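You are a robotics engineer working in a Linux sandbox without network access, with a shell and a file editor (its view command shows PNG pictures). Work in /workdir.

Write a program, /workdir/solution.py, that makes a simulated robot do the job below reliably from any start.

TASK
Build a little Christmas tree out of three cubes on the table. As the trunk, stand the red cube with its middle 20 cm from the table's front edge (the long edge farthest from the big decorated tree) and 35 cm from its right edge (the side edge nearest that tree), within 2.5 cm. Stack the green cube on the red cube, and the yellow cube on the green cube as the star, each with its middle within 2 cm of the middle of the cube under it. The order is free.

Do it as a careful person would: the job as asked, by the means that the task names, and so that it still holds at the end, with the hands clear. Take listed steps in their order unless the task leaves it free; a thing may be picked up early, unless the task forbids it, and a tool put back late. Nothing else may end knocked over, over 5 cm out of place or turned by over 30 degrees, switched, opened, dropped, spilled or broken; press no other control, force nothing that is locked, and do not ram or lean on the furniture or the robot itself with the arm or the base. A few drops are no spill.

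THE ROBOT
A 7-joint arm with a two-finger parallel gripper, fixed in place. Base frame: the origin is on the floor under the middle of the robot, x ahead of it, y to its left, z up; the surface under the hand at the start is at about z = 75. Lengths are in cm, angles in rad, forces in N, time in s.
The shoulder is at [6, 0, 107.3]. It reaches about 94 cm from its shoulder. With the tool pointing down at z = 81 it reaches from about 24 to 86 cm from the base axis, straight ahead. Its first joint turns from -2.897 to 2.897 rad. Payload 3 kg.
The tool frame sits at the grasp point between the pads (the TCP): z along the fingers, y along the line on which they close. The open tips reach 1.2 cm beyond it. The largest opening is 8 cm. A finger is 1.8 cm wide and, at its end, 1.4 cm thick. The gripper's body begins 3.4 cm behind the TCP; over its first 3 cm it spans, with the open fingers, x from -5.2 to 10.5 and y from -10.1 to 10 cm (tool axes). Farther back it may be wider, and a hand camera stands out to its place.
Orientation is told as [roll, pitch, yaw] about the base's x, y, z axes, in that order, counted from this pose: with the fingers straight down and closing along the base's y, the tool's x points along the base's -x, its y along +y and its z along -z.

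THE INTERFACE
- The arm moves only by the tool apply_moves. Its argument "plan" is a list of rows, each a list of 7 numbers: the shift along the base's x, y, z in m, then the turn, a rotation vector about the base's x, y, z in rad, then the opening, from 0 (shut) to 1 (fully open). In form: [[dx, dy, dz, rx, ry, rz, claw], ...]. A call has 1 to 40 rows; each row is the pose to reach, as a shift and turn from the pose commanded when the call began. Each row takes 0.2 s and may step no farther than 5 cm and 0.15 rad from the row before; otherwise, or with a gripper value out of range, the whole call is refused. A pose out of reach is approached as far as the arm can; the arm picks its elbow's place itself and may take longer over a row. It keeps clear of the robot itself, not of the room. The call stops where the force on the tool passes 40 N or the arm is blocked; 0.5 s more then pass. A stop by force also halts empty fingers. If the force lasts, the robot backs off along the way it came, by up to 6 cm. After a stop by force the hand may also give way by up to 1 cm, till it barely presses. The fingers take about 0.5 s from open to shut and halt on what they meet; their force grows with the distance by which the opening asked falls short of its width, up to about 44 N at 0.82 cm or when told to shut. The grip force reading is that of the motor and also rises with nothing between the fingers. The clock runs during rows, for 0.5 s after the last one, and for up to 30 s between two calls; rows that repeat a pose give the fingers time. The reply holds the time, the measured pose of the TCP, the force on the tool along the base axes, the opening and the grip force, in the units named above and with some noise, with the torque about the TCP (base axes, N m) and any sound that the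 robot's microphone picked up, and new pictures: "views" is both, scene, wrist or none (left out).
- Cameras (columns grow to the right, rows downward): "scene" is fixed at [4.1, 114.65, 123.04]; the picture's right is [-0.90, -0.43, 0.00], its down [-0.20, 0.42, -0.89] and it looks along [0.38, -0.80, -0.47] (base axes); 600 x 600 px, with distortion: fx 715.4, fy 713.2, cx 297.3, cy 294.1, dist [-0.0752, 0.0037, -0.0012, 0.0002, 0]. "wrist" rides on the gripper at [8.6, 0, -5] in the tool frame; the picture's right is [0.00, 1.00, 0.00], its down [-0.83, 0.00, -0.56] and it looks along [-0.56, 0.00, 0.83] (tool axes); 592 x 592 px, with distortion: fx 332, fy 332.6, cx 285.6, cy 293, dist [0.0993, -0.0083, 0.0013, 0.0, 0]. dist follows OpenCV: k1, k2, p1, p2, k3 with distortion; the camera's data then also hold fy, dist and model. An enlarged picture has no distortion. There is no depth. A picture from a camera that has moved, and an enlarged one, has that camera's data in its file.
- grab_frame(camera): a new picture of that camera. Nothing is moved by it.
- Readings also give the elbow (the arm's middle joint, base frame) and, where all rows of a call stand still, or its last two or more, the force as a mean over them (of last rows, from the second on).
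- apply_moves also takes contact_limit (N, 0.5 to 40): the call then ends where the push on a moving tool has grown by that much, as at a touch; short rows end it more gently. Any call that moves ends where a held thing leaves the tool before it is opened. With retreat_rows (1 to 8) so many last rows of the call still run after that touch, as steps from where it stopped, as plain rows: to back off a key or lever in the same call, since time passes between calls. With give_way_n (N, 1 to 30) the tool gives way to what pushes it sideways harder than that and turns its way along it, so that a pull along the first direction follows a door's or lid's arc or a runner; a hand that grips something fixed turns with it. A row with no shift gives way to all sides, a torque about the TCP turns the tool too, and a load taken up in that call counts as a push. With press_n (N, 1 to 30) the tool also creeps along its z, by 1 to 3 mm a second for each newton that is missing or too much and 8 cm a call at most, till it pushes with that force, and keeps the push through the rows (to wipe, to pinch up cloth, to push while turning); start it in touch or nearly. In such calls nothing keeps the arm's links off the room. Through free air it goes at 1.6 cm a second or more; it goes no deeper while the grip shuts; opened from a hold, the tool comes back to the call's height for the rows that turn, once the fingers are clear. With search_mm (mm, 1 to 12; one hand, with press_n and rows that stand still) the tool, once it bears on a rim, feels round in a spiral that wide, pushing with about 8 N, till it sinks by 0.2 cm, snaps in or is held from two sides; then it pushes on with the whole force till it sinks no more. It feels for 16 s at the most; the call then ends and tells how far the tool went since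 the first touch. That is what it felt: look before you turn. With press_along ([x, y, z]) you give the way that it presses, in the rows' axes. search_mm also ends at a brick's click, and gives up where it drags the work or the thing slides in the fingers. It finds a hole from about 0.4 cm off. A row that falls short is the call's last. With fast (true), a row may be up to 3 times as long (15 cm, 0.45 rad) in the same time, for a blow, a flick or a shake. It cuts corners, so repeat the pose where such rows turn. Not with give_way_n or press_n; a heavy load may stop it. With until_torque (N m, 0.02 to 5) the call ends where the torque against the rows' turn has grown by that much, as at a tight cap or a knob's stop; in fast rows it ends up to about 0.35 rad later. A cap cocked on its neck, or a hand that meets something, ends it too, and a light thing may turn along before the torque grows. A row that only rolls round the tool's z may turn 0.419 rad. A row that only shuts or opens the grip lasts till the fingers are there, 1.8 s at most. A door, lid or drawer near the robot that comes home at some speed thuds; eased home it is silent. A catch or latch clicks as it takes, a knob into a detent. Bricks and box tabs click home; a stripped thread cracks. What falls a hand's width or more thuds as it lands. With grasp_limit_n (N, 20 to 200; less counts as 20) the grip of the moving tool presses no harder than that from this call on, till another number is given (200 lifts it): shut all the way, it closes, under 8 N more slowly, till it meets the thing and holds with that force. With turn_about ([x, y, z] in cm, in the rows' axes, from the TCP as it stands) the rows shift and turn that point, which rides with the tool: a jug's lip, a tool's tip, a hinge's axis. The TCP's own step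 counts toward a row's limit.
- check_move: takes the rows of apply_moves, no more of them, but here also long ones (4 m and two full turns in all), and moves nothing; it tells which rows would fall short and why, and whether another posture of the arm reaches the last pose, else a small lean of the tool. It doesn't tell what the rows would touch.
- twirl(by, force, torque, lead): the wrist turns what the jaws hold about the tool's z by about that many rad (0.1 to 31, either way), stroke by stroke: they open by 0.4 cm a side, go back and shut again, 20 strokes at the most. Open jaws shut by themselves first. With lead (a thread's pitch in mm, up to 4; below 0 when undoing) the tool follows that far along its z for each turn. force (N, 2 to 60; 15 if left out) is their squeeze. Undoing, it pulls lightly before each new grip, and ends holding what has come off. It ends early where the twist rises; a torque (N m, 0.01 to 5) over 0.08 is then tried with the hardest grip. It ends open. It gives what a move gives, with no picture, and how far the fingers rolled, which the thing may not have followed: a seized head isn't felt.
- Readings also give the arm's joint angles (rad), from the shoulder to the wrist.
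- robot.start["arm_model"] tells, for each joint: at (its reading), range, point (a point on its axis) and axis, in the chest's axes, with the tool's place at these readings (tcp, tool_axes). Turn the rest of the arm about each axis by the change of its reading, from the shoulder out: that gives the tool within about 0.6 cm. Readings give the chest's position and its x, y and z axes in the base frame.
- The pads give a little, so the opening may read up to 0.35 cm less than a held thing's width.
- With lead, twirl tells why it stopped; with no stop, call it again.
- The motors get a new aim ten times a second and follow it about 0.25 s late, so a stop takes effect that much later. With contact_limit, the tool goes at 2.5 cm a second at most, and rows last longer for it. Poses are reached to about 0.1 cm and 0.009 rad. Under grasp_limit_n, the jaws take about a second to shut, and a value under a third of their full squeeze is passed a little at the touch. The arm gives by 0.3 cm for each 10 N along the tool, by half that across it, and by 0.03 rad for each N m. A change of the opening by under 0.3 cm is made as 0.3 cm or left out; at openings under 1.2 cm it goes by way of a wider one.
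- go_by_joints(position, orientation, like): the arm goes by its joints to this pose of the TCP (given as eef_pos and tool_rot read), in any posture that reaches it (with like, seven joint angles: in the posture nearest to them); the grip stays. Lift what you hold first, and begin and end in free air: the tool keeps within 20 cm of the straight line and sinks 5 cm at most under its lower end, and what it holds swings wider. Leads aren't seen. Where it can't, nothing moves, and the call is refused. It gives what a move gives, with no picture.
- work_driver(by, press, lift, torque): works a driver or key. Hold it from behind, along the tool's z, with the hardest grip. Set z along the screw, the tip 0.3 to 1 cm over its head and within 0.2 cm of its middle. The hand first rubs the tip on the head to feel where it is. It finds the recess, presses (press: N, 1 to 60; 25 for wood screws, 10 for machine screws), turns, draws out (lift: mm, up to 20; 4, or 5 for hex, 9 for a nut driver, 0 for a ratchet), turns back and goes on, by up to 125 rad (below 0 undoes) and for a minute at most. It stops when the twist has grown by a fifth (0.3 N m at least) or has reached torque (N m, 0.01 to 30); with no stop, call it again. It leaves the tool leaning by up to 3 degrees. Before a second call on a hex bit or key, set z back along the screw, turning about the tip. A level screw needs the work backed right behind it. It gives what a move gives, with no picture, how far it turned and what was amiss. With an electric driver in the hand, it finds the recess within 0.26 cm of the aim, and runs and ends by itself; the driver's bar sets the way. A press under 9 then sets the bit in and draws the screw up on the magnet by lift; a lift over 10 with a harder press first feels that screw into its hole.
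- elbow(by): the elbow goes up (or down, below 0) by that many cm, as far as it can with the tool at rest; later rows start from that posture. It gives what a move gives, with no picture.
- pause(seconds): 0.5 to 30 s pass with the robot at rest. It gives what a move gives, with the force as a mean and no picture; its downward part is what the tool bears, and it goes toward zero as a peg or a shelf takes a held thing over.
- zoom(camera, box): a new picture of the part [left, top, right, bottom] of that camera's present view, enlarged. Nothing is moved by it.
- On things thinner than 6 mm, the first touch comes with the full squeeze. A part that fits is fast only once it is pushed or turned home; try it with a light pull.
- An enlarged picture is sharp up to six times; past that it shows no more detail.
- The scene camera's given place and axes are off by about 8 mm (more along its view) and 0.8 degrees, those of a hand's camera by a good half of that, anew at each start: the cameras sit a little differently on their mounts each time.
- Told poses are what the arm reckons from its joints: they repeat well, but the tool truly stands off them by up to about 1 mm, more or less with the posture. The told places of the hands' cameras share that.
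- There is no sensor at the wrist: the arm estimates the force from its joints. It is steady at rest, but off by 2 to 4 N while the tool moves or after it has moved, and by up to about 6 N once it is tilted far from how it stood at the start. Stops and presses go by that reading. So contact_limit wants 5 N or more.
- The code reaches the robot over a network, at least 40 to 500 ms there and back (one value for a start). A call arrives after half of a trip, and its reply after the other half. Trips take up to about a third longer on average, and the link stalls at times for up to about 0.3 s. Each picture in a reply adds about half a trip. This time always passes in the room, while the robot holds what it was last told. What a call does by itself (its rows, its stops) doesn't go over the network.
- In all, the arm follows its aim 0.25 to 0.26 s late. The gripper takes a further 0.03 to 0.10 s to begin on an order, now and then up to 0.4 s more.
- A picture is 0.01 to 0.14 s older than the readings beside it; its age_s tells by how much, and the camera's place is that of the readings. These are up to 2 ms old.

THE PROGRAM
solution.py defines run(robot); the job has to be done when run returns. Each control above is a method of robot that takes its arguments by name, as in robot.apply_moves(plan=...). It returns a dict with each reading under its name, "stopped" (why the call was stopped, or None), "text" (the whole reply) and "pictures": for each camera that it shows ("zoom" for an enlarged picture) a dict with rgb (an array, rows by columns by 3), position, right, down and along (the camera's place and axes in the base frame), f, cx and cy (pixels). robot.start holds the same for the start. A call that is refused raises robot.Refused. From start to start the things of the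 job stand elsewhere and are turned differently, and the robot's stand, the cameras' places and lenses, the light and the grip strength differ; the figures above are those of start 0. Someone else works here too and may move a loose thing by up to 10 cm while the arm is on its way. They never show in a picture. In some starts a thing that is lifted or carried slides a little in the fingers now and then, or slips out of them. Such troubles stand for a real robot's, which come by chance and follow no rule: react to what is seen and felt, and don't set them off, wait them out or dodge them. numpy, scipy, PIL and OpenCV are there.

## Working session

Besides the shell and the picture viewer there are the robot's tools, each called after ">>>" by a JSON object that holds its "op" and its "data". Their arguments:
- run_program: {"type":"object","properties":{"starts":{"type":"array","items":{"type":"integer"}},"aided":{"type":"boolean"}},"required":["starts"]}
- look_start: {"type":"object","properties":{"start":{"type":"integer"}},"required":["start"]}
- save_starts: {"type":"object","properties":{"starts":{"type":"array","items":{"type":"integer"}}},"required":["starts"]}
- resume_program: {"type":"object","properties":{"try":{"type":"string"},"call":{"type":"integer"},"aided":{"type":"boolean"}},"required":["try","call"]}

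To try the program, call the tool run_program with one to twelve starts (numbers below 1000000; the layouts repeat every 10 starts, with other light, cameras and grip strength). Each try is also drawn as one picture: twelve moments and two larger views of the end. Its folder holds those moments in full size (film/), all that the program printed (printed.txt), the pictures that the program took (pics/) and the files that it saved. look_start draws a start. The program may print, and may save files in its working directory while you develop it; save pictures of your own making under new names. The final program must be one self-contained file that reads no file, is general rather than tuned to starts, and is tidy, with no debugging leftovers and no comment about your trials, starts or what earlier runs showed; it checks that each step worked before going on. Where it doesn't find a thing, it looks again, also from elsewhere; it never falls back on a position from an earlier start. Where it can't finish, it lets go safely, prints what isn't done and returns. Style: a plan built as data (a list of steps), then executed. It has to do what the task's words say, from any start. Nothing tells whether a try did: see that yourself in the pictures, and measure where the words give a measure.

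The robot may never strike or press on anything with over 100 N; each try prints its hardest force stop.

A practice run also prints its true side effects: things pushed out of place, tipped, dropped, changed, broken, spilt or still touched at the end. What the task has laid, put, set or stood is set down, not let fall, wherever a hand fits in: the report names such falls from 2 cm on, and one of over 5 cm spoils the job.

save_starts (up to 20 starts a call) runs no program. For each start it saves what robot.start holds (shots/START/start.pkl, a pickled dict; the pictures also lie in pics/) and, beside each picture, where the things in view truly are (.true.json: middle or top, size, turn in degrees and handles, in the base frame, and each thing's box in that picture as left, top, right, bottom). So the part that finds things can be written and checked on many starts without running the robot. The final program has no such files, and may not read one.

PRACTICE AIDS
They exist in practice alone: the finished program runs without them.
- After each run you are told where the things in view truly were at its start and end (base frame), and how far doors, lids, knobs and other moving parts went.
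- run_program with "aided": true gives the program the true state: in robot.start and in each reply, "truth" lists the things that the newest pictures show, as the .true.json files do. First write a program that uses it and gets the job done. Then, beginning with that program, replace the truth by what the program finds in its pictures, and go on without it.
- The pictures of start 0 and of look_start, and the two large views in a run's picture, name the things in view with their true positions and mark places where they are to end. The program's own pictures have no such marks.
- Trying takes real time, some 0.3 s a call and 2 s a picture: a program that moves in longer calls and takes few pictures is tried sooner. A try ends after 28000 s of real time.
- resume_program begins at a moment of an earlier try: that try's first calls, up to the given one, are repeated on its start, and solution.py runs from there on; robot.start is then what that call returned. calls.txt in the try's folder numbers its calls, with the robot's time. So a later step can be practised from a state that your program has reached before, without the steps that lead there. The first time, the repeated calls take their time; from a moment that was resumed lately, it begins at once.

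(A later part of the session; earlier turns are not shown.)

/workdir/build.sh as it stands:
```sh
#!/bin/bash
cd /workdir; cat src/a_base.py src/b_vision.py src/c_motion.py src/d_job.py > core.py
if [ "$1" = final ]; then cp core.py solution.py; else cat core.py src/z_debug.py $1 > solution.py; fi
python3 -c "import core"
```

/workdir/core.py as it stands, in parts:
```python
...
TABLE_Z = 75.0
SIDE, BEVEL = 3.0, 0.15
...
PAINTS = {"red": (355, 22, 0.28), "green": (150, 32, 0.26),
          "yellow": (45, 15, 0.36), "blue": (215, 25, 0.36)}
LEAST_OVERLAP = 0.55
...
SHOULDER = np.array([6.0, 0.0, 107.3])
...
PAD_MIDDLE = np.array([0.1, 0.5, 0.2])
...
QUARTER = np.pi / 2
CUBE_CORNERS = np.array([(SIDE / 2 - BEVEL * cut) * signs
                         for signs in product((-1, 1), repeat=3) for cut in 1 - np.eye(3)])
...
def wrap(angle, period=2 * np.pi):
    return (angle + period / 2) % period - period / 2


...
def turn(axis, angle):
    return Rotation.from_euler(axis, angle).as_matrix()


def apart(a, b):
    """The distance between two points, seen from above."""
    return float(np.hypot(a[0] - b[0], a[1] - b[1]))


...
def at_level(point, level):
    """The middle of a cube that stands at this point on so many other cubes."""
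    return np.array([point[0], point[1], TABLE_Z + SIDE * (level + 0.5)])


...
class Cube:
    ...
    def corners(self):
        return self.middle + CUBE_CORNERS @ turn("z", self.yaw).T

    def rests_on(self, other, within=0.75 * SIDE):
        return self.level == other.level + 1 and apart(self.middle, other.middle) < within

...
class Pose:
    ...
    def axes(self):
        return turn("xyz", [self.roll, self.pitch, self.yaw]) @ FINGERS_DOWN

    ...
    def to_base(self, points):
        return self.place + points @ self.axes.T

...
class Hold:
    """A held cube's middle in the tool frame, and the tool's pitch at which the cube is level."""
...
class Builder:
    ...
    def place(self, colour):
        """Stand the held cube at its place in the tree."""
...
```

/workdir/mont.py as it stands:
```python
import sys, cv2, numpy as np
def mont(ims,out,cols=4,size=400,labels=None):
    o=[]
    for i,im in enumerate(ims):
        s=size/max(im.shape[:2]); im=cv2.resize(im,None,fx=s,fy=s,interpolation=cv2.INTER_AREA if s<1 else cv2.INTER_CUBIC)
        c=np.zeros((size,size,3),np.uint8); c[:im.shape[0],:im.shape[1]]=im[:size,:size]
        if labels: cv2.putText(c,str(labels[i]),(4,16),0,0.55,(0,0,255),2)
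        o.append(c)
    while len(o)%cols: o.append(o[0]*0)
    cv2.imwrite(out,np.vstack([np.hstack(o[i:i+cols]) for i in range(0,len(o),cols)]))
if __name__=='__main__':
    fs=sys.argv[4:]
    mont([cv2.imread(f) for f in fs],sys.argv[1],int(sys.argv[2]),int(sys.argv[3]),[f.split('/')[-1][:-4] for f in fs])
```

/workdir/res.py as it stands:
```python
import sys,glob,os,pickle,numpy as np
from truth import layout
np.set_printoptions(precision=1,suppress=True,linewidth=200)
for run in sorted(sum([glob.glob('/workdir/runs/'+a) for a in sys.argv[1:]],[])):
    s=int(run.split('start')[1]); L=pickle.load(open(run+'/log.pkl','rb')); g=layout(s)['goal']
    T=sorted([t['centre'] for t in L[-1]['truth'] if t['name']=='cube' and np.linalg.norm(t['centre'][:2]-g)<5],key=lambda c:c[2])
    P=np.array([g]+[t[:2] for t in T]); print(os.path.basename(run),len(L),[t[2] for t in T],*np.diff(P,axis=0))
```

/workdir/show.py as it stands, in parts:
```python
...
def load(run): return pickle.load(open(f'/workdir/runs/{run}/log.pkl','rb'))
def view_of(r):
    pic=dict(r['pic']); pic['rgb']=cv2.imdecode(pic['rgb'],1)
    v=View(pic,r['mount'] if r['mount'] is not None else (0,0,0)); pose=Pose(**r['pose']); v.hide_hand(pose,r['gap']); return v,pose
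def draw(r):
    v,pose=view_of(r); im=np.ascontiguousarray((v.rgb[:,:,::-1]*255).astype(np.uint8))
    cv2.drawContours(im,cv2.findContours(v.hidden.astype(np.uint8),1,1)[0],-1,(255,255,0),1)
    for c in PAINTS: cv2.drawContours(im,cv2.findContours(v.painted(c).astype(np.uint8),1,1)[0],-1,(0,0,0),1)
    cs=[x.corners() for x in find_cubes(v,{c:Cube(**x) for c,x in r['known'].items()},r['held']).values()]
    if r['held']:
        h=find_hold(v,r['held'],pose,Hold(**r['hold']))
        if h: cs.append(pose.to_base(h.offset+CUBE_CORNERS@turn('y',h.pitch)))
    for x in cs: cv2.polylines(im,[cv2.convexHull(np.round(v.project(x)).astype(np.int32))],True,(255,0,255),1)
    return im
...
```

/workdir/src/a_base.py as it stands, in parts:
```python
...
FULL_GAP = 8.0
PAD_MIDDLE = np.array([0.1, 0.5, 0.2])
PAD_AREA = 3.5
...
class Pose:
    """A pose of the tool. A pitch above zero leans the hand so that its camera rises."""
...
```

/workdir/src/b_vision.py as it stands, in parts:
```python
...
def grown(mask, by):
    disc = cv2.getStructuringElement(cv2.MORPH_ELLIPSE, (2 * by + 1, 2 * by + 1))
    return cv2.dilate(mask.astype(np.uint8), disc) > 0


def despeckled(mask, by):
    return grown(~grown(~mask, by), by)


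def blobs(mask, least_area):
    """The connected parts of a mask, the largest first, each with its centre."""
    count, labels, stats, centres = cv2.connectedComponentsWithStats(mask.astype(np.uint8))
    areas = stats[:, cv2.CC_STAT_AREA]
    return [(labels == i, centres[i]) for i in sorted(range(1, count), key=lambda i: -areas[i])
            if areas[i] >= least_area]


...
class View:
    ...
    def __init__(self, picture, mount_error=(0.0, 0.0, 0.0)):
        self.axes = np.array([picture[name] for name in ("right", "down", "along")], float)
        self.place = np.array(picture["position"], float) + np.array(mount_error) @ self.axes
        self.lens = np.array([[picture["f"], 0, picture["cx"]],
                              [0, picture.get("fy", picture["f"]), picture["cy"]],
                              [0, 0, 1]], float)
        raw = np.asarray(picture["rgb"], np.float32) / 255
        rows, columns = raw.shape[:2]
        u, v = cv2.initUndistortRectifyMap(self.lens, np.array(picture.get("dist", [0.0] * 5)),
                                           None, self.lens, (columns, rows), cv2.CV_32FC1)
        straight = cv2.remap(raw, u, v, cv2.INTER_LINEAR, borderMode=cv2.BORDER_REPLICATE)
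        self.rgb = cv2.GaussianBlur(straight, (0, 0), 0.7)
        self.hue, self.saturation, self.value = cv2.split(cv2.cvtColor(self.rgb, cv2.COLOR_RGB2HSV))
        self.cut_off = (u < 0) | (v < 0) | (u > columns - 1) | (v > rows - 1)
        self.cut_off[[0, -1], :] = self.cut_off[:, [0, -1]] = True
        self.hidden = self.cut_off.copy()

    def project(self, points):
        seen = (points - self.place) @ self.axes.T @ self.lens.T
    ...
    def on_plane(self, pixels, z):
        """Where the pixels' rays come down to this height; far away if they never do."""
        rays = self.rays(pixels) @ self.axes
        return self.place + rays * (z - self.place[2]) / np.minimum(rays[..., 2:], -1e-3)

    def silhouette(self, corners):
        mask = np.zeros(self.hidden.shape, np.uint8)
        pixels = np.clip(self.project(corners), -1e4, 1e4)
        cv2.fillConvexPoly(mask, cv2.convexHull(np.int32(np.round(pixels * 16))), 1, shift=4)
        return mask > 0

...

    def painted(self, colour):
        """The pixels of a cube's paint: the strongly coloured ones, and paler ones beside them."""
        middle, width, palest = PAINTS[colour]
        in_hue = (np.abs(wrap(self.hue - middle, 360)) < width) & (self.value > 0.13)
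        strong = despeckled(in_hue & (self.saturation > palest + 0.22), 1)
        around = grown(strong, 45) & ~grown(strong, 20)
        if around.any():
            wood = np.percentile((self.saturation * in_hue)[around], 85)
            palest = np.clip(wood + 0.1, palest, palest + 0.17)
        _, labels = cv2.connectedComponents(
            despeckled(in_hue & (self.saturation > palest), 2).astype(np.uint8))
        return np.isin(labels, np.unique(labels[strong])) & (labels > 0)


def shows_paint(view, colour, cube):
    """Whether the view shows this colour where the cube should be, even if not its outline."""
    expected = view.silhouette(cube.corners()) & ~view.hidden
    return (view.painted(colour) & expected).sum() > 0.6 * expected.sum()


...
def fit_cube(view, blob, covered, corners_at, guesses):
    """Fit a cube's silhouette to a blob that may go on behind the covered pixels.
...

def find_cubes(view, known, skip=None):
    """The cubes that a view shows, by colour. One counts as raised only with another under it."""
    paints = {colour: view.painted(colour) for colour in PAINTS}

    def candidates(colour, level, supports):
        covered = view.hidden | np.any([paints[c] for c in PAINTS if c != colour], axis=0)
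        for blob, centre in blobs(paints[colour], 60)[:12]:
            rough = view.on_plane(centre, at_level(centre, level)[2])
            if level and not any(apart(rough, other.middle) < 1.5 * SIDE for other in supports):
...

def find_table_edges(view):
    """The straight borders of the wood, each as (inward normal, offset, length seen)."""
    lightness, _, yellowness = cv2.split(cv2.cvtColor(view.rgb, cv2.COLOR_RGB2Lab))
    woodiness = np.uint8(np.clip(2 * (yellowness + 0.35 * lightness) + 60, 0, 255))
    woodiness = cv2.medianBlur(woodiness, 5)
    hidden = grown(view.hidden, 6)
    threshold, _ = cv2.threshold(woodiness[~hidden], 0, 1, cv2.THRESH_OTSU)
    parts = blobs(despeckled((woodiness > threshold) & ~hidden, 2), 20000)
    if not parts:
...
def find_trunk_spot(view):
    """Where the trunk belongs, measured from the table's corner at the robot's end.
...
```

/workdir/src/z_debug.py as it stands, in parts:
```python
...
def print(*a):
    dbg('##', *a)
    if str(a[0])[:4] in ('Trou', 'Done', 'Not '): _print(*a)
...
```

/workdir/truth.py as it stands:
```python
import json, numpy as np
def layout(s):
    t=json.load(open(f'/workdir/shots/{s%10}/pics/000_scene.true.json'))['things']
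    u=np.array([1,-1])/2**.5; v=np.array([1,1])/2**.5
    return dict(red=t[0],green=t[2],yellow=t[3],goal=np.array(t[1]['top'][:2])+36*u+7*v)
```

```bash
cd /workdir; python3 res.py '008*'; python3 ev.py '008*'; for s in 2 3 4 5 6 7 8 9; do echo -n "$s: "; grep -o 'HOLD \[[^]]*\] [-0-9.]*.*tilt[0-9]*' runs/008_start$s/dbg.txt | sed 's/HOLD //; s/err\[[^]]*\]//; s/  */ /g; s/ -\?0\. / /' | tr '\n' ' '; echo; done; grep -h 'chose grasp' runs/008_start[58]/dbg.txt | cut -c17-
```

```text
008_start2 20 [76.5, 79.5, 82.5] [ 0.6 -0.1] [0.2 0.1] [0.  0.1]
008_start3 21 [76.5, 79.5, 82.5] [0.6 0.1] [0.1 0.1] [0.1 0.1]
008_start4 21 [76.5, 79.5, 82.5] [ 0.8 -0.1] [0.1 0. ] [0.2 0. ]
008_start5 22 [76.5, 79.5, 82.5] [ 0.6 -0.5] [0.2 0.1] [ 0.  -0.1]
008_start6 22 [76.5, 79.5, 82.5] [ 0.6 -0.2] [0. 0.] [0.2 0.1]
008_start7 21 [76.5, 79.5, 82.5] [0.5 0.1] [0.  0.1] [0.  0.1]
008_start8 22 [76.5, 79.5, 82.5] [ 1.  -0.1] [0.2 0.1] [0.1 0. ]
008_start9 20 [76.5, 79.5, 82.5] [0.3 0. ] [0.  0.1] [0.1 0.1]
008_start3 2 missed [59.0, 50.2, 76.5] None
008_start4 16 missed [58.0, 50.1, 76.5] None
008_start5 1 yellow [ 0.1  -0.93  0.  ] 1
008_start5 5 missed [37.4, 78.6, 76.5] None
008_start5 6 no hold
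008_start5 6 missed [31.2, 77.9, 76.5] red
008_start5 7 no hold
008_start5 8 no hold
008_start6 3 missed [43.1, 62.7, 76.5] None
008_start6 5 missed [43.1, 62.7, 76.5] red
008_start6 18 no hold
008_start6 19 no hold
008_start6 20 missed [41.8, 46.6, 82.5] None
008_start8 0 green [0.72 0.55 0.  ] 2
008_start8 1 missed [59.8, 58.4, 76.5] None
008_start8 4 no hold
008_start8 7 green [1.35 0.99 0.  ] 5
008_start8 7 yellow [1.09 0.91 0.  ] 2
008_start8 8 missed [59.8, 58.4, 76.5] None
008_start8 15 yellow [1.13 0.99 0.  ] 2
008_start9 11 missed [55.9, 51.1, 76.5] green
008_start9 15 missed [55.9, 51.1, 76.5] None
241 [[ 0.19  0.69]
 [ 0.55  3.12]
 [ 1.67 10.07]]
66 [[ 0.03 -0.09 -0.19 -1.  ]
 [ 0.09 -0.07 -0.18 -0.9 ]
 [ 0.18 -0.01 -0.06  0.06]
 [ 0.28  0.07  0.08  0.23]
 [ 0.33  0.1   0.13  0.34]]
2: [0.28 0.24] 0.00 tilt0 [0.21 0.23] 0.00 tilt0 [0.23 0.22] 0.00 tilt0 [0.27 0.2 ] -0.00 tilt0 [0.26 0.2 ] -0.00 tilt0 [0.25 0.21] -0.00 tilt0 [0.1 0.22] 0.00 tilt0 [0.09 0.26] 0.00 tilt1 [0.09 0.26] 0.00 tilt0 
3: [0.19 0.24] 0.00 tilt1 [0.18 0.22] 0.00 tilt0 [0.19 0.26] 0.00 tilt0 [0.2 0.37] -0.01 tilt0 [0.21 0.36] -0.01 tilt0 [0.21 0.38] -0.01 tilt0 [0.22 0.28] -0.00 tilt0 [0.28 0.32] -0.00 tilt1 [0.28 0.21] -0.00 tilt0 
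4: [0.27 0.2 ] 0.01 tilt0 [0.26 0.22] 0.01 tilt0 [0.34 0.2 ] 0.01 tilt0 [0.13 0.21] -0.00 tilt1 [0.13 0.24] -0.00 tilt0 [0.12 0.28] -0.00 tilt0 [0.27 0.28] -0.00 tilt0 [0.23 0.24] -0.00 tilt0 [0.32 0.19] -0.00 tilt0 
5: [ 0.02 0.66] -0.40 tilt0 [ 0.02 0.66] -0.40 tilt0 [ 0.02 0.66] -0.40 tilt0 [0.05 0.5 ] -0.30 tilt0 [0.03 0.5 ] -0.30 tilt0 [-0.01 0.53] -0.30 tilt0 [0.21 0.36] -0.10 tilt0 [0.09 0.52] -0.10 tilt0 [0.11 0.47] -0.10 tilt0 
6: [0.23 0.27] 0.00 tilt0 [0.19 0.29] 0.00 tilt0 [0.3 0.29] 0.00 tilt0 [0.02 0.4 ] 0.00 tilt0 [-0. 0.42] 0.00 tilt0 [-0.01 0.39] 0.00 tilt0 [0.19 0.37] 0.00 tilt0 [0.19 0.37] 0.00 tilt0 [0.19 0.37] 0.00 tilt0 
7: [0.02 0.44] 0.00 tilt0 [0.06 0.45] 0.00 tilt0 [0.04 0.42] 0.00 tilt0 [0.01 0.5 ] -0.01 tilt0 [-0.02 0.51] -0.01 tilt0 [-0.01 0.52] -0.01 tilt0 [0.07 0.37] 0.00 tilt0 [0.07 0.34] 0.00 tilt1 [0.06 0.37] 0.00 tilt1 
8: [0.28 0.46] -0.20 tilt0 [0.24 0.45] -0.20 tilt0 [0.28 0.48] -0.20 tilt0 [0.18 0.45] -0.20 tilt0 [0.21 0.49] -0.20 tilt1 [0.2 0.46] -0.20 tilt0 [0.14 0.31] -0.10 tilt0 [0.1 0.3] -0.10 tilt0 [0.14 0.3 ] -0.10 tilt0 
9: [0.21 0.22] -0.00 tilt0 [0.23 0.21] -0.00 tilt0 [0.3 0.2] -0.00 tilt0 [0.09 0.39] 0.00 tilt0 [0.07 0.36] 0.00 tilt0 [0.07 0.36] 0.00 tilt0 [0.27 0.17] 0.00 tilt0 [0.21 0.17] 0.00 tilt1 [0.24 0.21] 0.00 tilt1 
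 red cube [37.6  77.86 77.06] twist -0.13 pitch -0.30 gap 7.0 spare 1.0 room 2.00 skew 0.00
 red cube [37.27 78.34 77.11] twist -0.30 pitch -0.40 gap 7.0 spare 1.8 room 0.94 skew -0.10
 red cube [37.24 78.33 77.11] twist -0.30 pitch -0.40 gap 7.0 spare 1.8 room 0.94 skew -0.10
 green cube [61.45 60.53 77.06] twist 0.57 pitch -0.30 gap 7.0 spare 2.2 room 2.00 skew 0.00
 green cube [61.33 60.76 77.06] twist 0.56 pitch -0.30 gap 7.0 spare 2.1 room 2.00 skew 0.00
 yellow cube [48.7  67.51 76.93] twist -0.49 pitch -0.10 gap 7.0 spare 1.7 room 2.00 skew 0.00
 yellow cube [48.67 68.08 76.93] twist -0.55 pitch -0.10 gap 7.0 spare 1.2 room 2.00 skew 0.00
 red cube [43.7  73.89 77.06] twist -0.07 pitch -0.30 gap 7.0 spare 2.1 room 2.00 skew 0.00
 red cube [43.36 73.25 77.  ] twist -0.09 pitch -0.20 gap 7.0 spare 1.3 room 2.00 skew 0.00
 green cube [66.29 57.52 77.06] twist -0.33 pitch -0.30 gap 7.0 spare 1.5 room 1.28 skew 0.00
 green cube [65.2  56.3  77.11] twist 1.15 pitch -0.40 gap 7.0 spare 0.7 room 1.09 skew 0.00
 green cube [65.05 56.53 77.  ] twist -0.42 pitch -0.20 gap 7.0 spare 1.5 room 1.46 skew 0.00
 green cube [64.99 56.5  77.  ] twist -0.42 pitch -0.20 gap 7.0 spare 1.5 room 1.50 skew 0.00
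 yellow cube [60.85 59.32 77.  ] twist -0.10 pitch -0.20 gap 7.0 spare 2.7 room 2.00 skew 0.00
 yellow cube [59.83 58.36 76.93] twist -0.13 pitch -0.10 gap 7.0 spare 2.4 room 2.00 skew 0.00
```

```bash
cd /workdir; python3 show.py c 008_start5:5,7 008_start6:18,19,20 008_start4:16 008_start9:15 008_start8:4
```

```text
(no output)
```

View /workdir/pics/a.png

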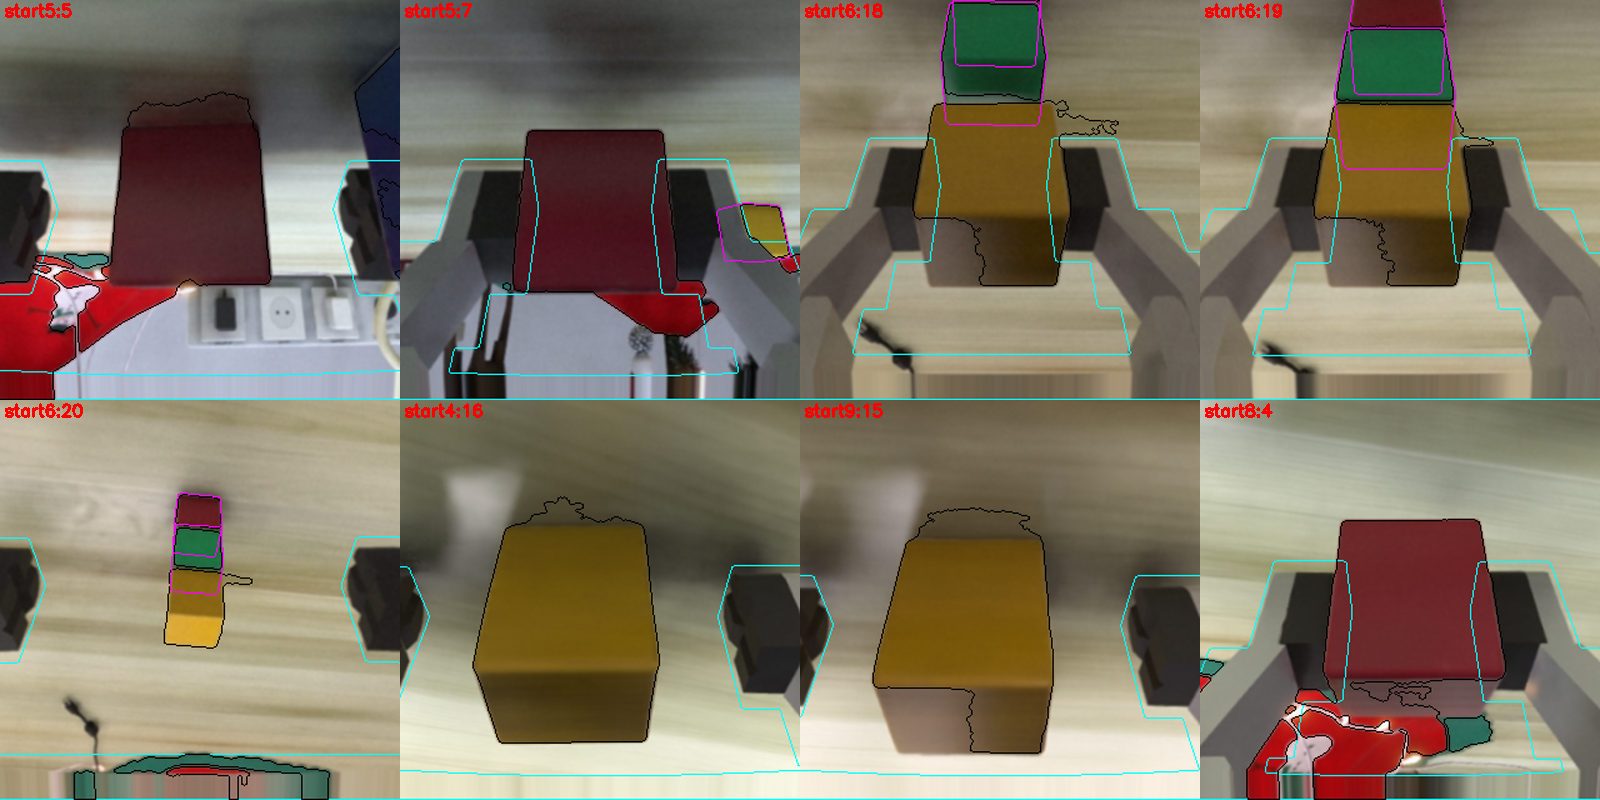

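```bash
cd /workdir; python3 - <<'EOF'
s=open('src/b_vision.py').read()
a=s.index('    def painted'); b=s.index('def shows_paint')
s=s[:a]+'''    def paint_masks(self, colour):
        """The pixels that are surely of a cube's paint, and those with paler ones beside them."""
        middle, width, palest = PAINTS[colour]
        in_hue = (np.abs(wrap(self.hue - middle, 360)) < width) & (self.value > 0.1)
        sure = despeckled(in_hue & (self.saturation > palest + 0.22), 1)
        around = grown(sure, 45) & ~grown(sure, 20)
        if around.any():
            wood = np.percentile((self.saturation * in_hue)[around], 85)
            palest = np.clip(wood + 0.1, palest, palest + 0.17)
        _, labels = cv2.connectedComponents(
            despeckled(in_hue & (self.saturation > palest), 2).astype(np.uint8))
        return sure, np.isin(labels, np.unique(labels[sure])) & (labels > 0)

    def covered(self, but=None):
        """The pixels taken by the hand and by painted things, but for those of one colour."""
        return np.any([self.hidden, *(self.paints[c][1] for c in PAINTS if c != but)], axis=0)


'''+s[b:]
s=s.replace('''        self.hidden = self.cut_off.copy()
''','''        self.hidden = self.cut_off.copy()
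        self.paints = {colour: self.paint_masks(colour) for colour in PAINTS}
''')
s=s.replace("(view.painted(colour) & expected)","(view.paints[colour][1] & expected)")
a=s.index('def find_cubes'); b=s.index('def find_table_edges')
s=s[:a]+'''def cube_candidates(view, colour, level, supports):
    """Cubes of a colour at a level that would explain the view, each with how well."""
    covered = view.covered(but=colour)
    for paint in view.paints[colour]:
        for blob, centre in blobs(paint, 60)[:12]:
            rough = view.on_plane(centre, at_level(centre, level)[2])
            if level and not any(apart(rough, other.middle) < 1.5 * SIDE for other in supports):
                continue
            size = blob.sum() / (view.silhouette(Cube(rough, 0).corners()).sum() + 1)
            if apart(rough, SHOULDER) > 98 or not 0.15 < size < 2:
                continue
            if (grown(blob, 12) & paint).sum() > 1.25 * blob.sum():
                continue
            (x, y, yaw), quality = fit_cube(
                view, blob, covered, lambda p: Cube(at_level(p, level), p[2]).corners(),
                [[*rough[:2], yaw] for yaw in np.arange(4) * QUARTER / 4])
            cube = Cube(at_level((x, y), level), wrap(yaw, QUARTER))
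            if not level or any(cube.rests_on(other) for other in supports):
                yield cube, quality


def find_cubes(view, known, skip=None):
    """The cubes that a view shows, by colour.

    A cube counts as raised only with another one under it; in that case it more likely
    stands on that one than right behind it.
    """
    found, best = {}, dict.fromkeys(PAINTS, 0.0)
    for level, colour in product(range(len(TREE)), (c for c in PAINTS if c != skip)):
        supports = [cube for c, cube in {**known, **found}.items()
                    if c != colour and cube.level == level - 1]
        for cube, quality in cube_candidates(view, colour, level, supports):
            score = quality * (1 + 0.15 * level)
            if quality > LEAST_OVERLAP and score > best[colour]:
                found[colour], best[colour] = cube, score
    return found


def faces_within(view, paint, region):
    """The paint's patches that lie mostly in a region, parted from the rest at sharp edges."""
    contrast = cv2.morphologyEx(np.log(view.rgb + 0.05), cv2.MORPH_GRADIENT, np.ones((3, 3)))
    faces = np.zeros_like(paint)
    for patch, _ in blobs(despeckled(paint & (contrast.max(axis=2) < 0.16), 2), 200):
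        if (patch & region).sum() > 0.5 * patch.sum():
            faces |= patch
    return grown(faces, 5) & paint


def find_hold(view, colour, pose, last):
    """How the cube sits between the fingers now, or None if it cannot be made out."""
    def corners_at(p):
        return pose.to_base(np.array(p[:3]) + CUBE_CORNERS @ turn("y", p[3]))

    guesses = [[*last.offset, last.pitch + extra] for extra in (0.0, -0.5, 0.5)]
    expected = view.silhouette(corners_at(guesses[0]))
    hold, best = None, LEAST_OVERLAP
    for paint in view.paints[colour]:
        for mask in (paint, faces_within(view, paint, expected)):
            for blob in (blob for blob, _ in blobs(mask, 2000) if (blob & expected).any()):
                (x, y, z, pitch), quality = fit_cube(view, blob, view.cut_off, corners_at, guesses)
                if quality > best and np.hypot(x, z) < SIDE and abs(y) < 0.5:
                    turned = wrap(pitch - last.pitch, QUARTER)
                    pitch = last.pitch + (turned if abs(turned) > 0.2 else 0.0)
                    hold, best = Hold(np.array([x, 0.0, z]), pitch), quality
    return hold


def find_clutter(view, near):
    """Points of low dark things, such as a plug and its lead, around a place on the table."""
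    dark = (view.value < 0.35 * np.median(view.value)) & ~grown(view.covered(), 8)
    points = view.on_plane(np.argwhere(dark[::4, ::4])[:, ::-1] * 4, TABLE_Z + 0.8)
    return points[np.linalg.norm(points - near, axis=1) < 9]


'''+s[b:]
s=s.replace('''    disc = cv2.getStructuringElement(cv2.MORPH_ELLIPSE, (2 * by + 1, 2 * by + 1))
    return cv2.dilate(mask.astype(np.uint8), disc) > 0
''','''    return cv2.distanceTransform((~mask).astype(np.uint8), cv2.DIST_L2, 5) < by + 0.3
''')
open('src/b_vision.py','w').write(s)
EOF
./build.sh; sed -i 's/v.painted(c)/v.paints[c][1]/' show.py; time python3 ev.py '008*' 007_start0
cat > t5.py <<'EOF'
import core,os
from show import *
from truth import layout
np.set_printoptions(precision=2,suppress=True,linewidth=200)
A=[]
for run in sorted(glob.glob('runs/00[78]*')):
    run=os.path.basename(run); L=load(run)[:26]; obs=[]; g=layout(int(run.split('start')[1]))['goal']; V=[]
    for r in L:
        v,pose=view_of(r); T=[t for t in r['truth'] if t['name']=='cube']
        if pose.place[2]>97: V.append(v)
        for c,x in find_cubes(v,{c:Cube(**x) for c,x in r['known'].items()},r['held']).items():
            t=min(T,key=lambda t:np.linalg.norm(t['centre']-x.middle))
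            if np.linalg.norm(t['centre']-x.middle)<2:
                a=v.axes@(x.middle-v.place); obs.append((a/np.linalg.norm(a),v.axes@(t['centre']-v.place)))
    a,b=map(np.array,zip(*obs))
    def res(p): return np.cross(Rotation.from_rotvec(p[3:]).apply(a),b-p[:3]).ravel()
    f=least_squares(res,np.zeros(6),loss='soft_l1',f_scale=.05); p=f.x; R=Rotation.from_rotvec(p[3:])
    pad=v.axes@(pose.to_base(PAD_MIDDLE*[1,0,1])-v.place); e=(R.apply(pad)+p[:3]-pad)
    out=[]
    for w in V:
        w.place=w.place+p[:3]@w.axes; w.axes=R.as_matrix().T@w.axes; s=find_trunk_spot(w)
        if s: out.append(np.array([[1,-1],[1,1]])@(s.middle[:2]-g)/2**.5)
    A.append(e); print(run,len(a),'rot',np.degrees(p[3:]),'pad shift(cam)',e,'rms %.3f'%np.std(f.fun),*out)
print(np.mean(A,0),np.std(A,0))
EOF
python3 t5.py
```

```text
008_start5 1 yellow [ 0.1  -0.93  0.  ] 2
008_start5 5 missed [37.4, 78.6, 76.5] None
008_start5 6 missed [31.2, 77.9, 76.5] red
008_start6 8 blue [-0.2   0.29  0.  ] -15
008_start6 14 blue [-0.18  0.29  0.  ] -17
008_start6 20 blue [-0.18  0.16  0.  ] -12
008_start8 0 green [0.71 0.56 0.  ] 3
008_start8 1 missed [59.8, 58.4, 76.5] None
008_start8 7 green [1.35 0.99 0.  ] 4
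008_start8 7 yellow [1.09 0.91 0.  ] 2
008_start8 8 missed [59.8, 58.4, 76.5] None
008_start8 15 yellow [1.13 0.99 0.  ] 2
292 [[ 0.21  0.78]
 [ 0.61  4.59]
 [ 1.67 16.97]]
81 [[-0.07 -0.09 -0.19 -3.7 ]
 [ 0.08 -0.07 -0.14 -0.94]
 [ 0.17 -0.01 -0.04  0.06]
 [ 0.32  0.06  0.08  0.23]
 [ 0.36  0.1   0.23  0.34]]
007_start0 40 rot [-0.19 -0.03 -0.11] pad shift(cam) [ 0.03  0.11 -0.03] rms 0.034 [ 0.33 -0.05] [ 0.39 -0.03]
007_start1 41 rot [0.27 0.78 0.02] pad shift(cam) [-0.02  0.07  0.11] rms 0.096 [ 0.38 -0.02] [0.39 0.  ] [0.38 0.06]
008_start2 30 rot [ 0.24 -0.15 -0.19] pad shift(cam) [0.   0.03 0.09] rms 0.036 [0.47 0.06] [0.48 0.02]
008_start3 29 rot [ 0.37 -0.15  0.19] pad shift(cam) [-0.08  0.05  0.02] rms 0.042 [0.39 0.08] [0.45 0.11]
008_start4 35 rot [ 0.42  0.39 -0.04] pad shift(cam) [-0.06  0.06  0.07] rms 0.034 [0.35 0.14] [0.35 0.16]
008_start5 32 rot [-0.12  0.68  0.01] pad shift(cam) [-0.05  0.09  0.03] rms 0.048 [0.42 0.02] [0.47 0.02]
008_start6 38 rot [ 0.03  0.18 -0.19] pad shift(cam) [0.05 0.15 0.11] rms 0.063 [0.34 0.09] [0.38 0.11]
008_start7 31 rot [ 0.23 -0.27 -0.57] pad shift(cam) [0.06 0.18 0.02] rms 0.037 [0.32 0.03] [0.39 0.04]
008_start8 32 rot [0.93 0.15 0.09] pad shift(cam) [0.03 0.08 0.02] rms 0.036 [0.51 0.07] [0.51 0.09]
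008_start9 35 rot [ 0.18 -0.43  0.2 ] pad shift(cam) [-0.    0.08  0.04] rms 0.053 [0.46 0.07] [0.43 0.04]
[-0.01  0.09  0.05] [0.04 0.04 0.04]
real	1m31.837s
user	1m33.730s
sys	0m1.533s
```

```bash
cd /workdir; sed -i 's/PAD_MIDDLE = np.array(\[0.1, 0.5, 0.2\])/PAD_MIDDLE = np.array([0.0, 0.5, 0.2])/' src/a_base.py; ./build.sh
```

```text
(no output)
```

>>> {"op": "run_program", "data": {"starts": [10,11,12,13,14,15,16,17,18,19,21,25], "aided": true}}

```text
start 10: the program ran to its end; ended at 107 s after 72 calls; force stops 0; side effects: none; picture: runs/009_start10/film.png
truly, at the start (base frame, cm): cube middle [29.2, 75.6, 76.5], turned -64.0 degrees; table front edge top [7.1, 63.6, 75.0], turned -45.0 degrees; cube middle [59.8, 48.5, 76.5], turned -167.0 degrees; cube middle [47.9, 56.1, 76.5], turned -58.0 degrees; barrel plug middle [68.4, 58.8, 75.5], turned 153.0 degrees
truly, at the end (base frame, cm): cube middle [37.8, 42.9, 76.5], turned -45.0 degrees; table front edge top [7.1, 63.6, 75.0], turned -45.0 degrees; cube middle [37.9, 43.0, 79.5], turned -133.0 degrees; cube middle [37.9, 43.0, 82.5], turned -42.0 degrees; cube middle [22.3, 73.8, 76.5], turned -45.0 degrees
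truly, parts that move: read key slides from 0 (shut) to 2 (open) mm: -0 at the start, -0 to -0 on the way, -0 at the end; turntable key slides from 0 (shut) to 2 (open) mm: -0 at the start, -0 to -0 on the way, -0 at the end
Done: the red, green and yellow cubes stand stacked at the trunk's place.

start 11: the program ran to its end; ended at 131 s after 74 calls; force stops 0; side effects: none; picture: runs/009_start11/film.png
truly, at the start (base frame, cm): cube middle [32.1, 82.6, 76.5], turned -62.0 degrees; table front edge top [3.5, 67.2, 75.0], turned -45.0 degrees; cube middle [62.7, 56.8, 76.5], turned -21.0 degrees; cube middle [47.0, 70.1, 76.5], turned 125.0 degrees
truly, at the end (base frame, cm): cube middle [34.3, 46.6, 76.5], turned -45.0 degrees; table front edge top [3.5, 67.2, 75.0], turned -45.0 degrees; cube middle [34.4, 46.7, 79.5], turned -45.0 degrees; cube middle [34.4, 46.8, 82.5], turned 136.0 degrees
Done: the red, green and yellow cubes stand stacked at the trunk's place.

start 12: the program ran to its end; ended at 110 s after 69 calls; force stops 0; side effects: none; picture: runs/009_start12/film.png
truly, at the start (base frame, cm): cube middle [41.9, 69.1, 76.5], turned 44.0 degrees; table front edge top [10.6, 67.2, 75.0], turned -45.0 degrees; cube middle [61.4, 55.9, 76.5], turned -81.0 degrees; cube middle [53.5, 58.9, 76.5], turned -41.0 degrees
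truly, at the end (base frame, cm): cube middle [41.7, 46.6, 76.5], turned 44.0 degrees; table front edge top [10.6, 67.2, 75.0], turned -45.0 degrees; cube middle [41.8, 46.6, 79.5], turned -46.0 degrees; cube middle [41.9, 46.7, 82.5], turned -45.0 degrees
Done: the red, green and yellow cubes stand stacked at the trunk's place.

start 13: the program ran to its end; ended at 108 s after 71 calls; force stops 0; side effects: none; picture: runs/009_start13/film.png
truly, at the start (base frame, cm): cube middle [33.4, 69.5, 76.5], turned 123.0 degrees; table front edge top [7.1, 63.6, 75.0], turned -45.0 degrees; cube middle [59.0, 50.2, 76.5], turned 68.0 degrees; cube middle [47.7, 58.9, 76.5], turned -17.0 degrees; cube middle [20.7, 75.4, 76.5], turned -45.0 degrees
truly, at the end (base frame, cm): cube middle [37.5, 42.9, 76.5], turned 136.0 degrees; table front edge top [7.1, 63.6, 75.0], turned -45.0 degrees; cube middle [37.6, 42.9, 79.5], turned 46.0 degrees; cube middle [37.6, 42.8, 82.5], turned -43.0 degrees
Done: the red, green and yellow cubes stand stacked at the trunk's place.

start 14: the program ran to its end; ended at 99 s after 68 calls; force stops 0; side effects: none; picture: runs/009_start14/film.png
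truly, at the start (base frame, cm): cube middle [38.1, 67.4, 76.5], turned -68.0 degrees; table front edge top [14.1, 63.6, 75.0], turned -45.0 degrees; cube middle [65.7, 45.7, 76.5], turned -21.0 degrees; cube middle [58.0, 50.1, 76.5], turned -22.0 degrees; cube middle [29.2, 68.8, 76.5], turned -45.0 degrees
truly, at the end (base frame, cm): cube middle [45.2, 43.0, 76.5], turned -46.0 degrees; table front edge top [14.1, 63.6, 75.0], turned -45.0 degrees; cube middle [45.3, 43.1, 79.5], turned -46.0 degrees; cube middle [45.4, 43.1, 82.5], turned -46.0 degrees; cube middle [29.2, 68.8, 76.5], turned -45.0 degrees
truly, parts that move: read key slides from 0 (shut) to 2 (open) mm: -0 at the start, -0 to -0 on the way, -0 at the end
Done: the red, green and yellow cubes stand stacked at the trunk's place.

start 15: the program ran to its end; ended at 99 s after 71 calls; force stops 0; side effects: none; picture: runs/009_start15/film.png
truly, at the start (base frame, cm): cube middle [37.5, 78.6, 76.5], turned -33.0 degrees; table front edge top [10.6, 67.2, 75.0], turned -45.0 degrees; cube middle [61.4, 61.1, 76.5], turned 80.0 degrees; cube middle [48.8, 68.2, 76.5], turned 27.0 degrees
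truly, at the end (base frame, cm): cube middle [41.5, 46.5, 76.5], turned -44.0 degrees; table front edge top [10.6, 67.2, 75.0], turned -45.0 degrees; cube middle [41.4, 46.5, 79.5], turned 46.0 degrees; cube middle [41.5, 46.5, 82.5], turned 47.0 degrees; cube middle [31.2, 77.9, 76.5], turned -45.0 degrees
Done: the red, green and yellow cubes stand stacked at the trunk's place.

start 16: the program ran to its end; ended at 100 s after 69 calls; force stops 0; side effects: none; picture: runs/009_start16/film.png
truly, at the start (base frame, cm): cube middle [36.3, 69.4, 76.5], turned -147.0 degrees; table front edge top [10.6, 67.2, 75.0], turned -45.0 degrees; cube middle [58.6, 53.4, 76.5], turned 72.0 degrees; cube middle [43.1, 62.6, 76.5], turned -23.0 degrees; cube middle [25.0, 71.6, 76.5], turned -45.0 degrees
truly, at the end (base frame, cm): cube middle [41.4, 46.7, 76.5], turned -135.0 degrees; cube middle [41.4, 46.7, 79.5], turned 45.0 degrees; cube middle [41.5, 46.9, 82.5], turned -45.0 degrees; cube middle [25.0, 71.6, 76.5], turned -45.0 degrees
Done: the red, green and yellow cubes stand stacked at the trunk's place.

start 17: the program ran to its end; ended at 105 s after 70 calls; force stops 0; side effects: none; picture: runs/009_start17/film.png
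truly, at the start (base frame, cm): cube middle [46.4, 59.6, 76.5], turned -151.0 degrees; table front edge top [17.7, 46.0, 75.0], turned -45.0 degrees; cube middle [75.9, 36.5, 76.5], turned 112.0 degrees; cube middle [59.2, 48.0, 76.5], turned -15.0 degrees; cube middle [39.2, 57.6, 76.5], turned -45.0 degrees
truly, at the end (base frame, cm): cube middle [48.8, 25.1, 76.5], turned -135.0 degrees; table front edge top [17.7, 46.0, 75.0], turned -45.0 degrees; cube middle [48.9, 25.1, 79.5], turned 135.0 degrees; cube middle [48.9, 25.1, 82.5], turned -45.0 degrees; cube middle [39.2, 57.6, 76.5], turned -45.0 degrees
Done: the red, green and yellow cubes stand stacked at the trunk's place.

start 18: the program ran to its end; ended at 140 s after 75 calls; force stops 0; side effects: none; picture: runs/009_start18/film.png
truly, at the start (base frame, cm): cube middle [43.3, 73.3, 76.5], turned -32.0 degrees; table front edge top [10.6, 67.2, 75.0], turned -45.0 degrees; cube middle [65.1, 56.6, 76.5], turned -160.0 degrees; cube middle [59.8, 58.4, 76.5], turned -51.0 degrees
truly, at the end (base frame, cm): cube middle [41.5, 46.5, 76.5], turned -45.0 degrees; table front edge top [10.6, 67.2, 75.0], turned -45.0 degrees; cube middle [41.5, 46.6, 79.5], turned -135.0 degrees; cube middle [41.5, 46.6, 82.5], turned -45.0 degrees; cube middle [30.6, 77.3, 76.5], turned -45.0 degrees
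Done: the red, green and yellow cubes stand stacked at the trunk's place.

start 19: the program ran to its end; ended at 126 s after 69 calls; force stops 0; side effects: none; picture: runs/009_start19/film.png
truly, at the start (base frame, cm): cube middle [37.5, 69.1, 76.5], turned -38.0 degrees; table front edge top [10.6, 67.2, 75.0], turned -45.0 degrees; cube middle [62.0, 49.0, 76.5], turned -21.0 degrees; cube middle [55.9, 51.1, 76.5], turned -130.0 degrees
truly, at the end (base frame, cm): cube middle [41.4, 46.4, 76.5], turned -45.0 degrees; table front edge top [10.6, 67.2, 75.0], turned -45.0 degrees; cube middle [41.5, 46.4, 79.5], turned -45.0 degrees; cube middle [41.6, 46.4, 82.5], turned -134.0 degrees; cube middle [25.4, 72.1, 76.5], turned -45.0 degrees
Done: the red, green and yellow cubes stand stacked at the trunk's place.

start 21: the program ran to its end; ended at 129 s after 81 calls; force stops 0; side effects: none; picture: runs/009_start21/film.png
truly, at the start (base frame, cm): cube middle [32.1, 82.6, 76.5], turned -62.0 degrees; table front edge top [3.5, 67.2, 75.0], turned -45.0 degrees; cube middle [62.7, 56.8, 76.5], turned -21.0 degrees; cube middle [47.0, 70.1, 76.5], turned 125.0 degrees
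truly, at the end (base frame, cm): cube middle [34.4, 46.5, 76.5], turned -45.0 degrees; table front edge top [3.5, 67.2, 75.0], turned -45.0 degrees; cube middle [34.4, 46.5, 79.5], turned -46.0 degrees; cube middle [34.3, 46.4, 82.5], turned 134.0 degrees
Done: the red, green and yellow cubes stand stacked at the trunk's place.

start 25: the program ran to its end; ended at 253 s after 184 calls; force stops 0; side effects: none; picture: runs/009_start25/film.png
truly, at the start (base frame, cm): cube middle [37.4, 78.6, 76.5], turned -33.0 degrees; table front edge top [10.6, 67.2, 75.0], turned -45.0 degrees; cube middle [61.4, 61.1, 76.5], turned 80.0 degrees; cube middle [48.8, 68.2, 76.5], turned 27.0 degrees; cube middle [31.2, 77.9, 76.5], turned -45.0 degrees
truly, at the end (base frame, cm): cube middle [41.5, 46.4, 76.5], turned -46.0 degrees; table front edge top [10.6, 67.2, 75.0], turned -45.0 degrees; cube middle [41.8, 46.5, 79.5], turned 43.0 degrees; cube middle [41.7, 46.5, 82.5], turned 42.0 degrees; cube middle [31.2, 77.9, 76.5], turned -45.0 degrees
truly, parts that move: read key slides from 0 (shut) to 2 (open) mm: -0 at the start, -0 to -0 on the way, -0 at the end; turntable key slides from 0 (shut) to 2 (open) mm: -0 at the start, -0 to -0 on the way, -0 at the end
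Trouble: the red cube could not be grasped
Trouble: the red cube could not be grasped
Done: the red, green and yellow cubes stand stacked at the trunk's place.
```

```bash
cd /workdir; python3 res.py '009*' | cut -c5-; grep -v '   mv [0-9]*  t' runs/009_start25/dbg.txt | sed -n 10,18p | cut -c1-170; python3 ev.py '009_start1*' 009_start21 | grep -v blue; python3 - <<'EOF'
from show import *
for run in sorted(glob.glob('runs/009*')):
    for k,r in enumerate(load(run[5:])):
        if r['held']:
            pose=Pose(**r['pose']); t=min([t for t in r['truth'] if t['name']=='cube'],key=lambda t:np.linalg.norm(t['centre']-pose.place))
            o=(t['centre']-pose.place)@pose.axes
            if np.linalg.norm(o-r['hold']['offset'])>.33 or t['tilt']>2: print('slide?',run,k,o.round(2),t['tilt'])
EOF
```

```text
start10 22 [76.5, 79.5, 82.5] [ 0.3 -0.2] [0.1 0.1] [0. 0.]
start11 22 [76.5, 79.5, 82.5] [ 0.4 -0.1] [0.1 0.1] [0.  0.1]
start12 20 [76.5, 79.5, 82.5] [ 0.7 -0.1] [0.1 0. ] [0.1 0.1]
start13 21 [76.5, 79.5, 82.5] [ 0.1 -0.2] [0.1 0. ] [ 0.  -0.1]
start14 20 [76.5, 79.5, 82.5] [ 0.7 -0.1] [0.1 0.1] [0.1 0. ]
start15 21 [76.5, 79.5, 82.5] [ 0.5 -0.2] [-0.1  0. ] [0.1 0. ]
start16 21 [76.5, 79.5, 82.5] [0.4 0. ] [0. 0.] [0.1 0.2]
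start17 21 [76.5, 79.5, 82.5] [ 0.7 -0.4] [0.1 0. ] [0. 0.]
start18 23 [76.5, 79.5, 82.5] [ 0.5 -0.2] [0.  0.1] [0. 0.]
start19 20 [76.5, 79.5, 82.5] [ 0.4 -0.3] [0.1 0. ] [0.1 0. ]
start21 23 [76.5, 79.5, 82.5] [ 0.5 -0.2] [0. 0.] [-0.1 -0.1]
start25 60 [76.5, 79.5, 82.5] [ 0.5 -0.3] [0.3 0.1] [-0.1  0. ]
## pick red
 chose grasp the red cube [37.63 78.12 77.11] twist -0.15 pitch -0.40 gap 7.0 spare 2.1 room 2.00 skew 0.00
 look 3 red [37.47 78.63 76.5 ] -34 err[0.07 0.03 0.  ] -1d; blue [31.16 77.97 76.5 ] 44 err[-0.04  0.07  0.  ] -1d
 chose grasp the red cube [37.31 78.43 77.11] twist -0.31 pitch -0.40 gap 7.0 spare 1.7 room 1.01 skew -0.10
 look 4 red [37.48 78.6  76.5 ] -34 err[ 0.08 -0.    0.  ] -1d
 chose grasp the red cube [37.31 78.4  77.11] twist -0.31 pitch -0.40 gap 7.0 spare 1.7 room 1.00 skew -0.10
   mv 13 T t 22.5 [37.37, 78.38, 77.12] [-0.005, -0.4, 0.882] F [-0.5, -1.8, 0.5] gap 6.99 0.0
 look 5 
 look 6 red [37.47 78.62 76.5 ] -35 err[0.07 0.02 0.  ] -2d
009_start10 20 green [-0.39 -0.04  0.  ] 12
009_start11 12 no hold
009_start12 7 green [0.72 0.56 0.  ] 3
009_start12 9 missed [53.5, 58.9, 76.5] None
009_start13 20 green [-0.54 -0.18  0.  ] 13
009_start14 4 missed [29.2, 68.8, 76.5] red
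009_start15 1 missed [48.8, 68.2, 76.5] None
009_start15 4 missed [37.5, 78.6, 76.5] None
009_start15 5 missed [31.2, 77.9, 76.5] red
009_start16 2 missed [43.1, 62.6, 76.5] None
009_start16 8 missed [25.0, 71.6, 76.5] None
009_start16 20 missed [25.0, 71.6, 76.5] None
009_start19 19 green [-0.28 -0.1   0.  ] 13
009_start21 13 no hold
009_start21 22 green [-0.31 -0.12  0.  ] 12
330 [[ 0.13  0.71]
 [ 0.49  3.98]
 [ 1.1  13.41]]
97 [[-0.24 -0.1  -0.19 -1.89]
 [-0.13 -0.05 -0.13 -0.9 ]
 [ 0.08  0.01 -0.04  0.  ]
 [ 0.17  0.1   0.03  0.23]
 [ 0.25  0.23  0.1   0.4 ]]
slide? runs/009_start21 7 [ 0.59 -0.    1.03] 0
slide? runs/009_start25 51 [ 0.02 -0.01  0.57] 0
```

```bash
cd /workdir; grep -B7 -A4 'look 7 ' runs/009_start21/dbg.txt | cut -c1-150; python3 show.py c 009_start25:5 009_start11:12 009_start21:13,7
```

```text
 look 5 red [32.03 82.52 76.5 ] 28 err[-0.07 -0.08  0.  ] -0d; blue [26.08 79.87 76.5 ] 45 err[-0.02 -0.03  0.  ] -0d
 chose grasp the red cube [31.76 82.3  77.13] twist 2.56 pitch 0.50 gap 7.0 spare 0.2 room 0.68 skew 0.20
   mv 2  t 31.3 [31.73, 82.28, 82.21] [-0.002, 0.501, -2.45] F [-1.2, 0.2, -0.2] gap 7.0 0.1
   mv 13 T t 34.7 [31.77, 82.33, 77.13] [-0.002, 0.5, -2.459] F [-0.8, -0.8, 0.0] gap 7.0 0.1
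 look 6 red [32.08 82.5  76.5 ] 28 err[-0.02 -0.1   0.  ] 0d; blue [26.23 79.86 76.5 ] -45 err[ 0.13 -0.04  0.  ] 0d
   mv 4  t 37.7 [31.77, 82.32, 77.11] [-0.002, 0.5, -2.459] F [-0.9, -0.8, 0.3] gap 2.95 29.9
   mv 4  t 39.2 [31.72, 82.26, 81.82] [-0.002, 0.5, -2.459] F [-0.7, -0.3, -0.3] gap 2.95 30.2
 look 7 blue [26.07 79.86 76.5 ] 45 err[-0.03 -0.04  0.  ] -0d HOLD [0.7  0.   0.88] 0.50 err[0.03 0.02 0.18] tilt0
## place red
 chose set the red cube down [33.65 45.73 76.94] twist 2.90 pitch 0.50 gap 5.0 spare 32.3 room 2.00 
   mv 20  t 45.4 [33.67, 45.76, 82.13] [0.0, 0.501, -2.356] F [-0.7, -0.4, -0.8] gap 2.95 29.6
   mv 3  t 46.7 [33.66, 45.76, 78.65] [0.0, 0.501, -2.356] F [-1.4, -0.7, -0.3] gap 2.95 30.1
```

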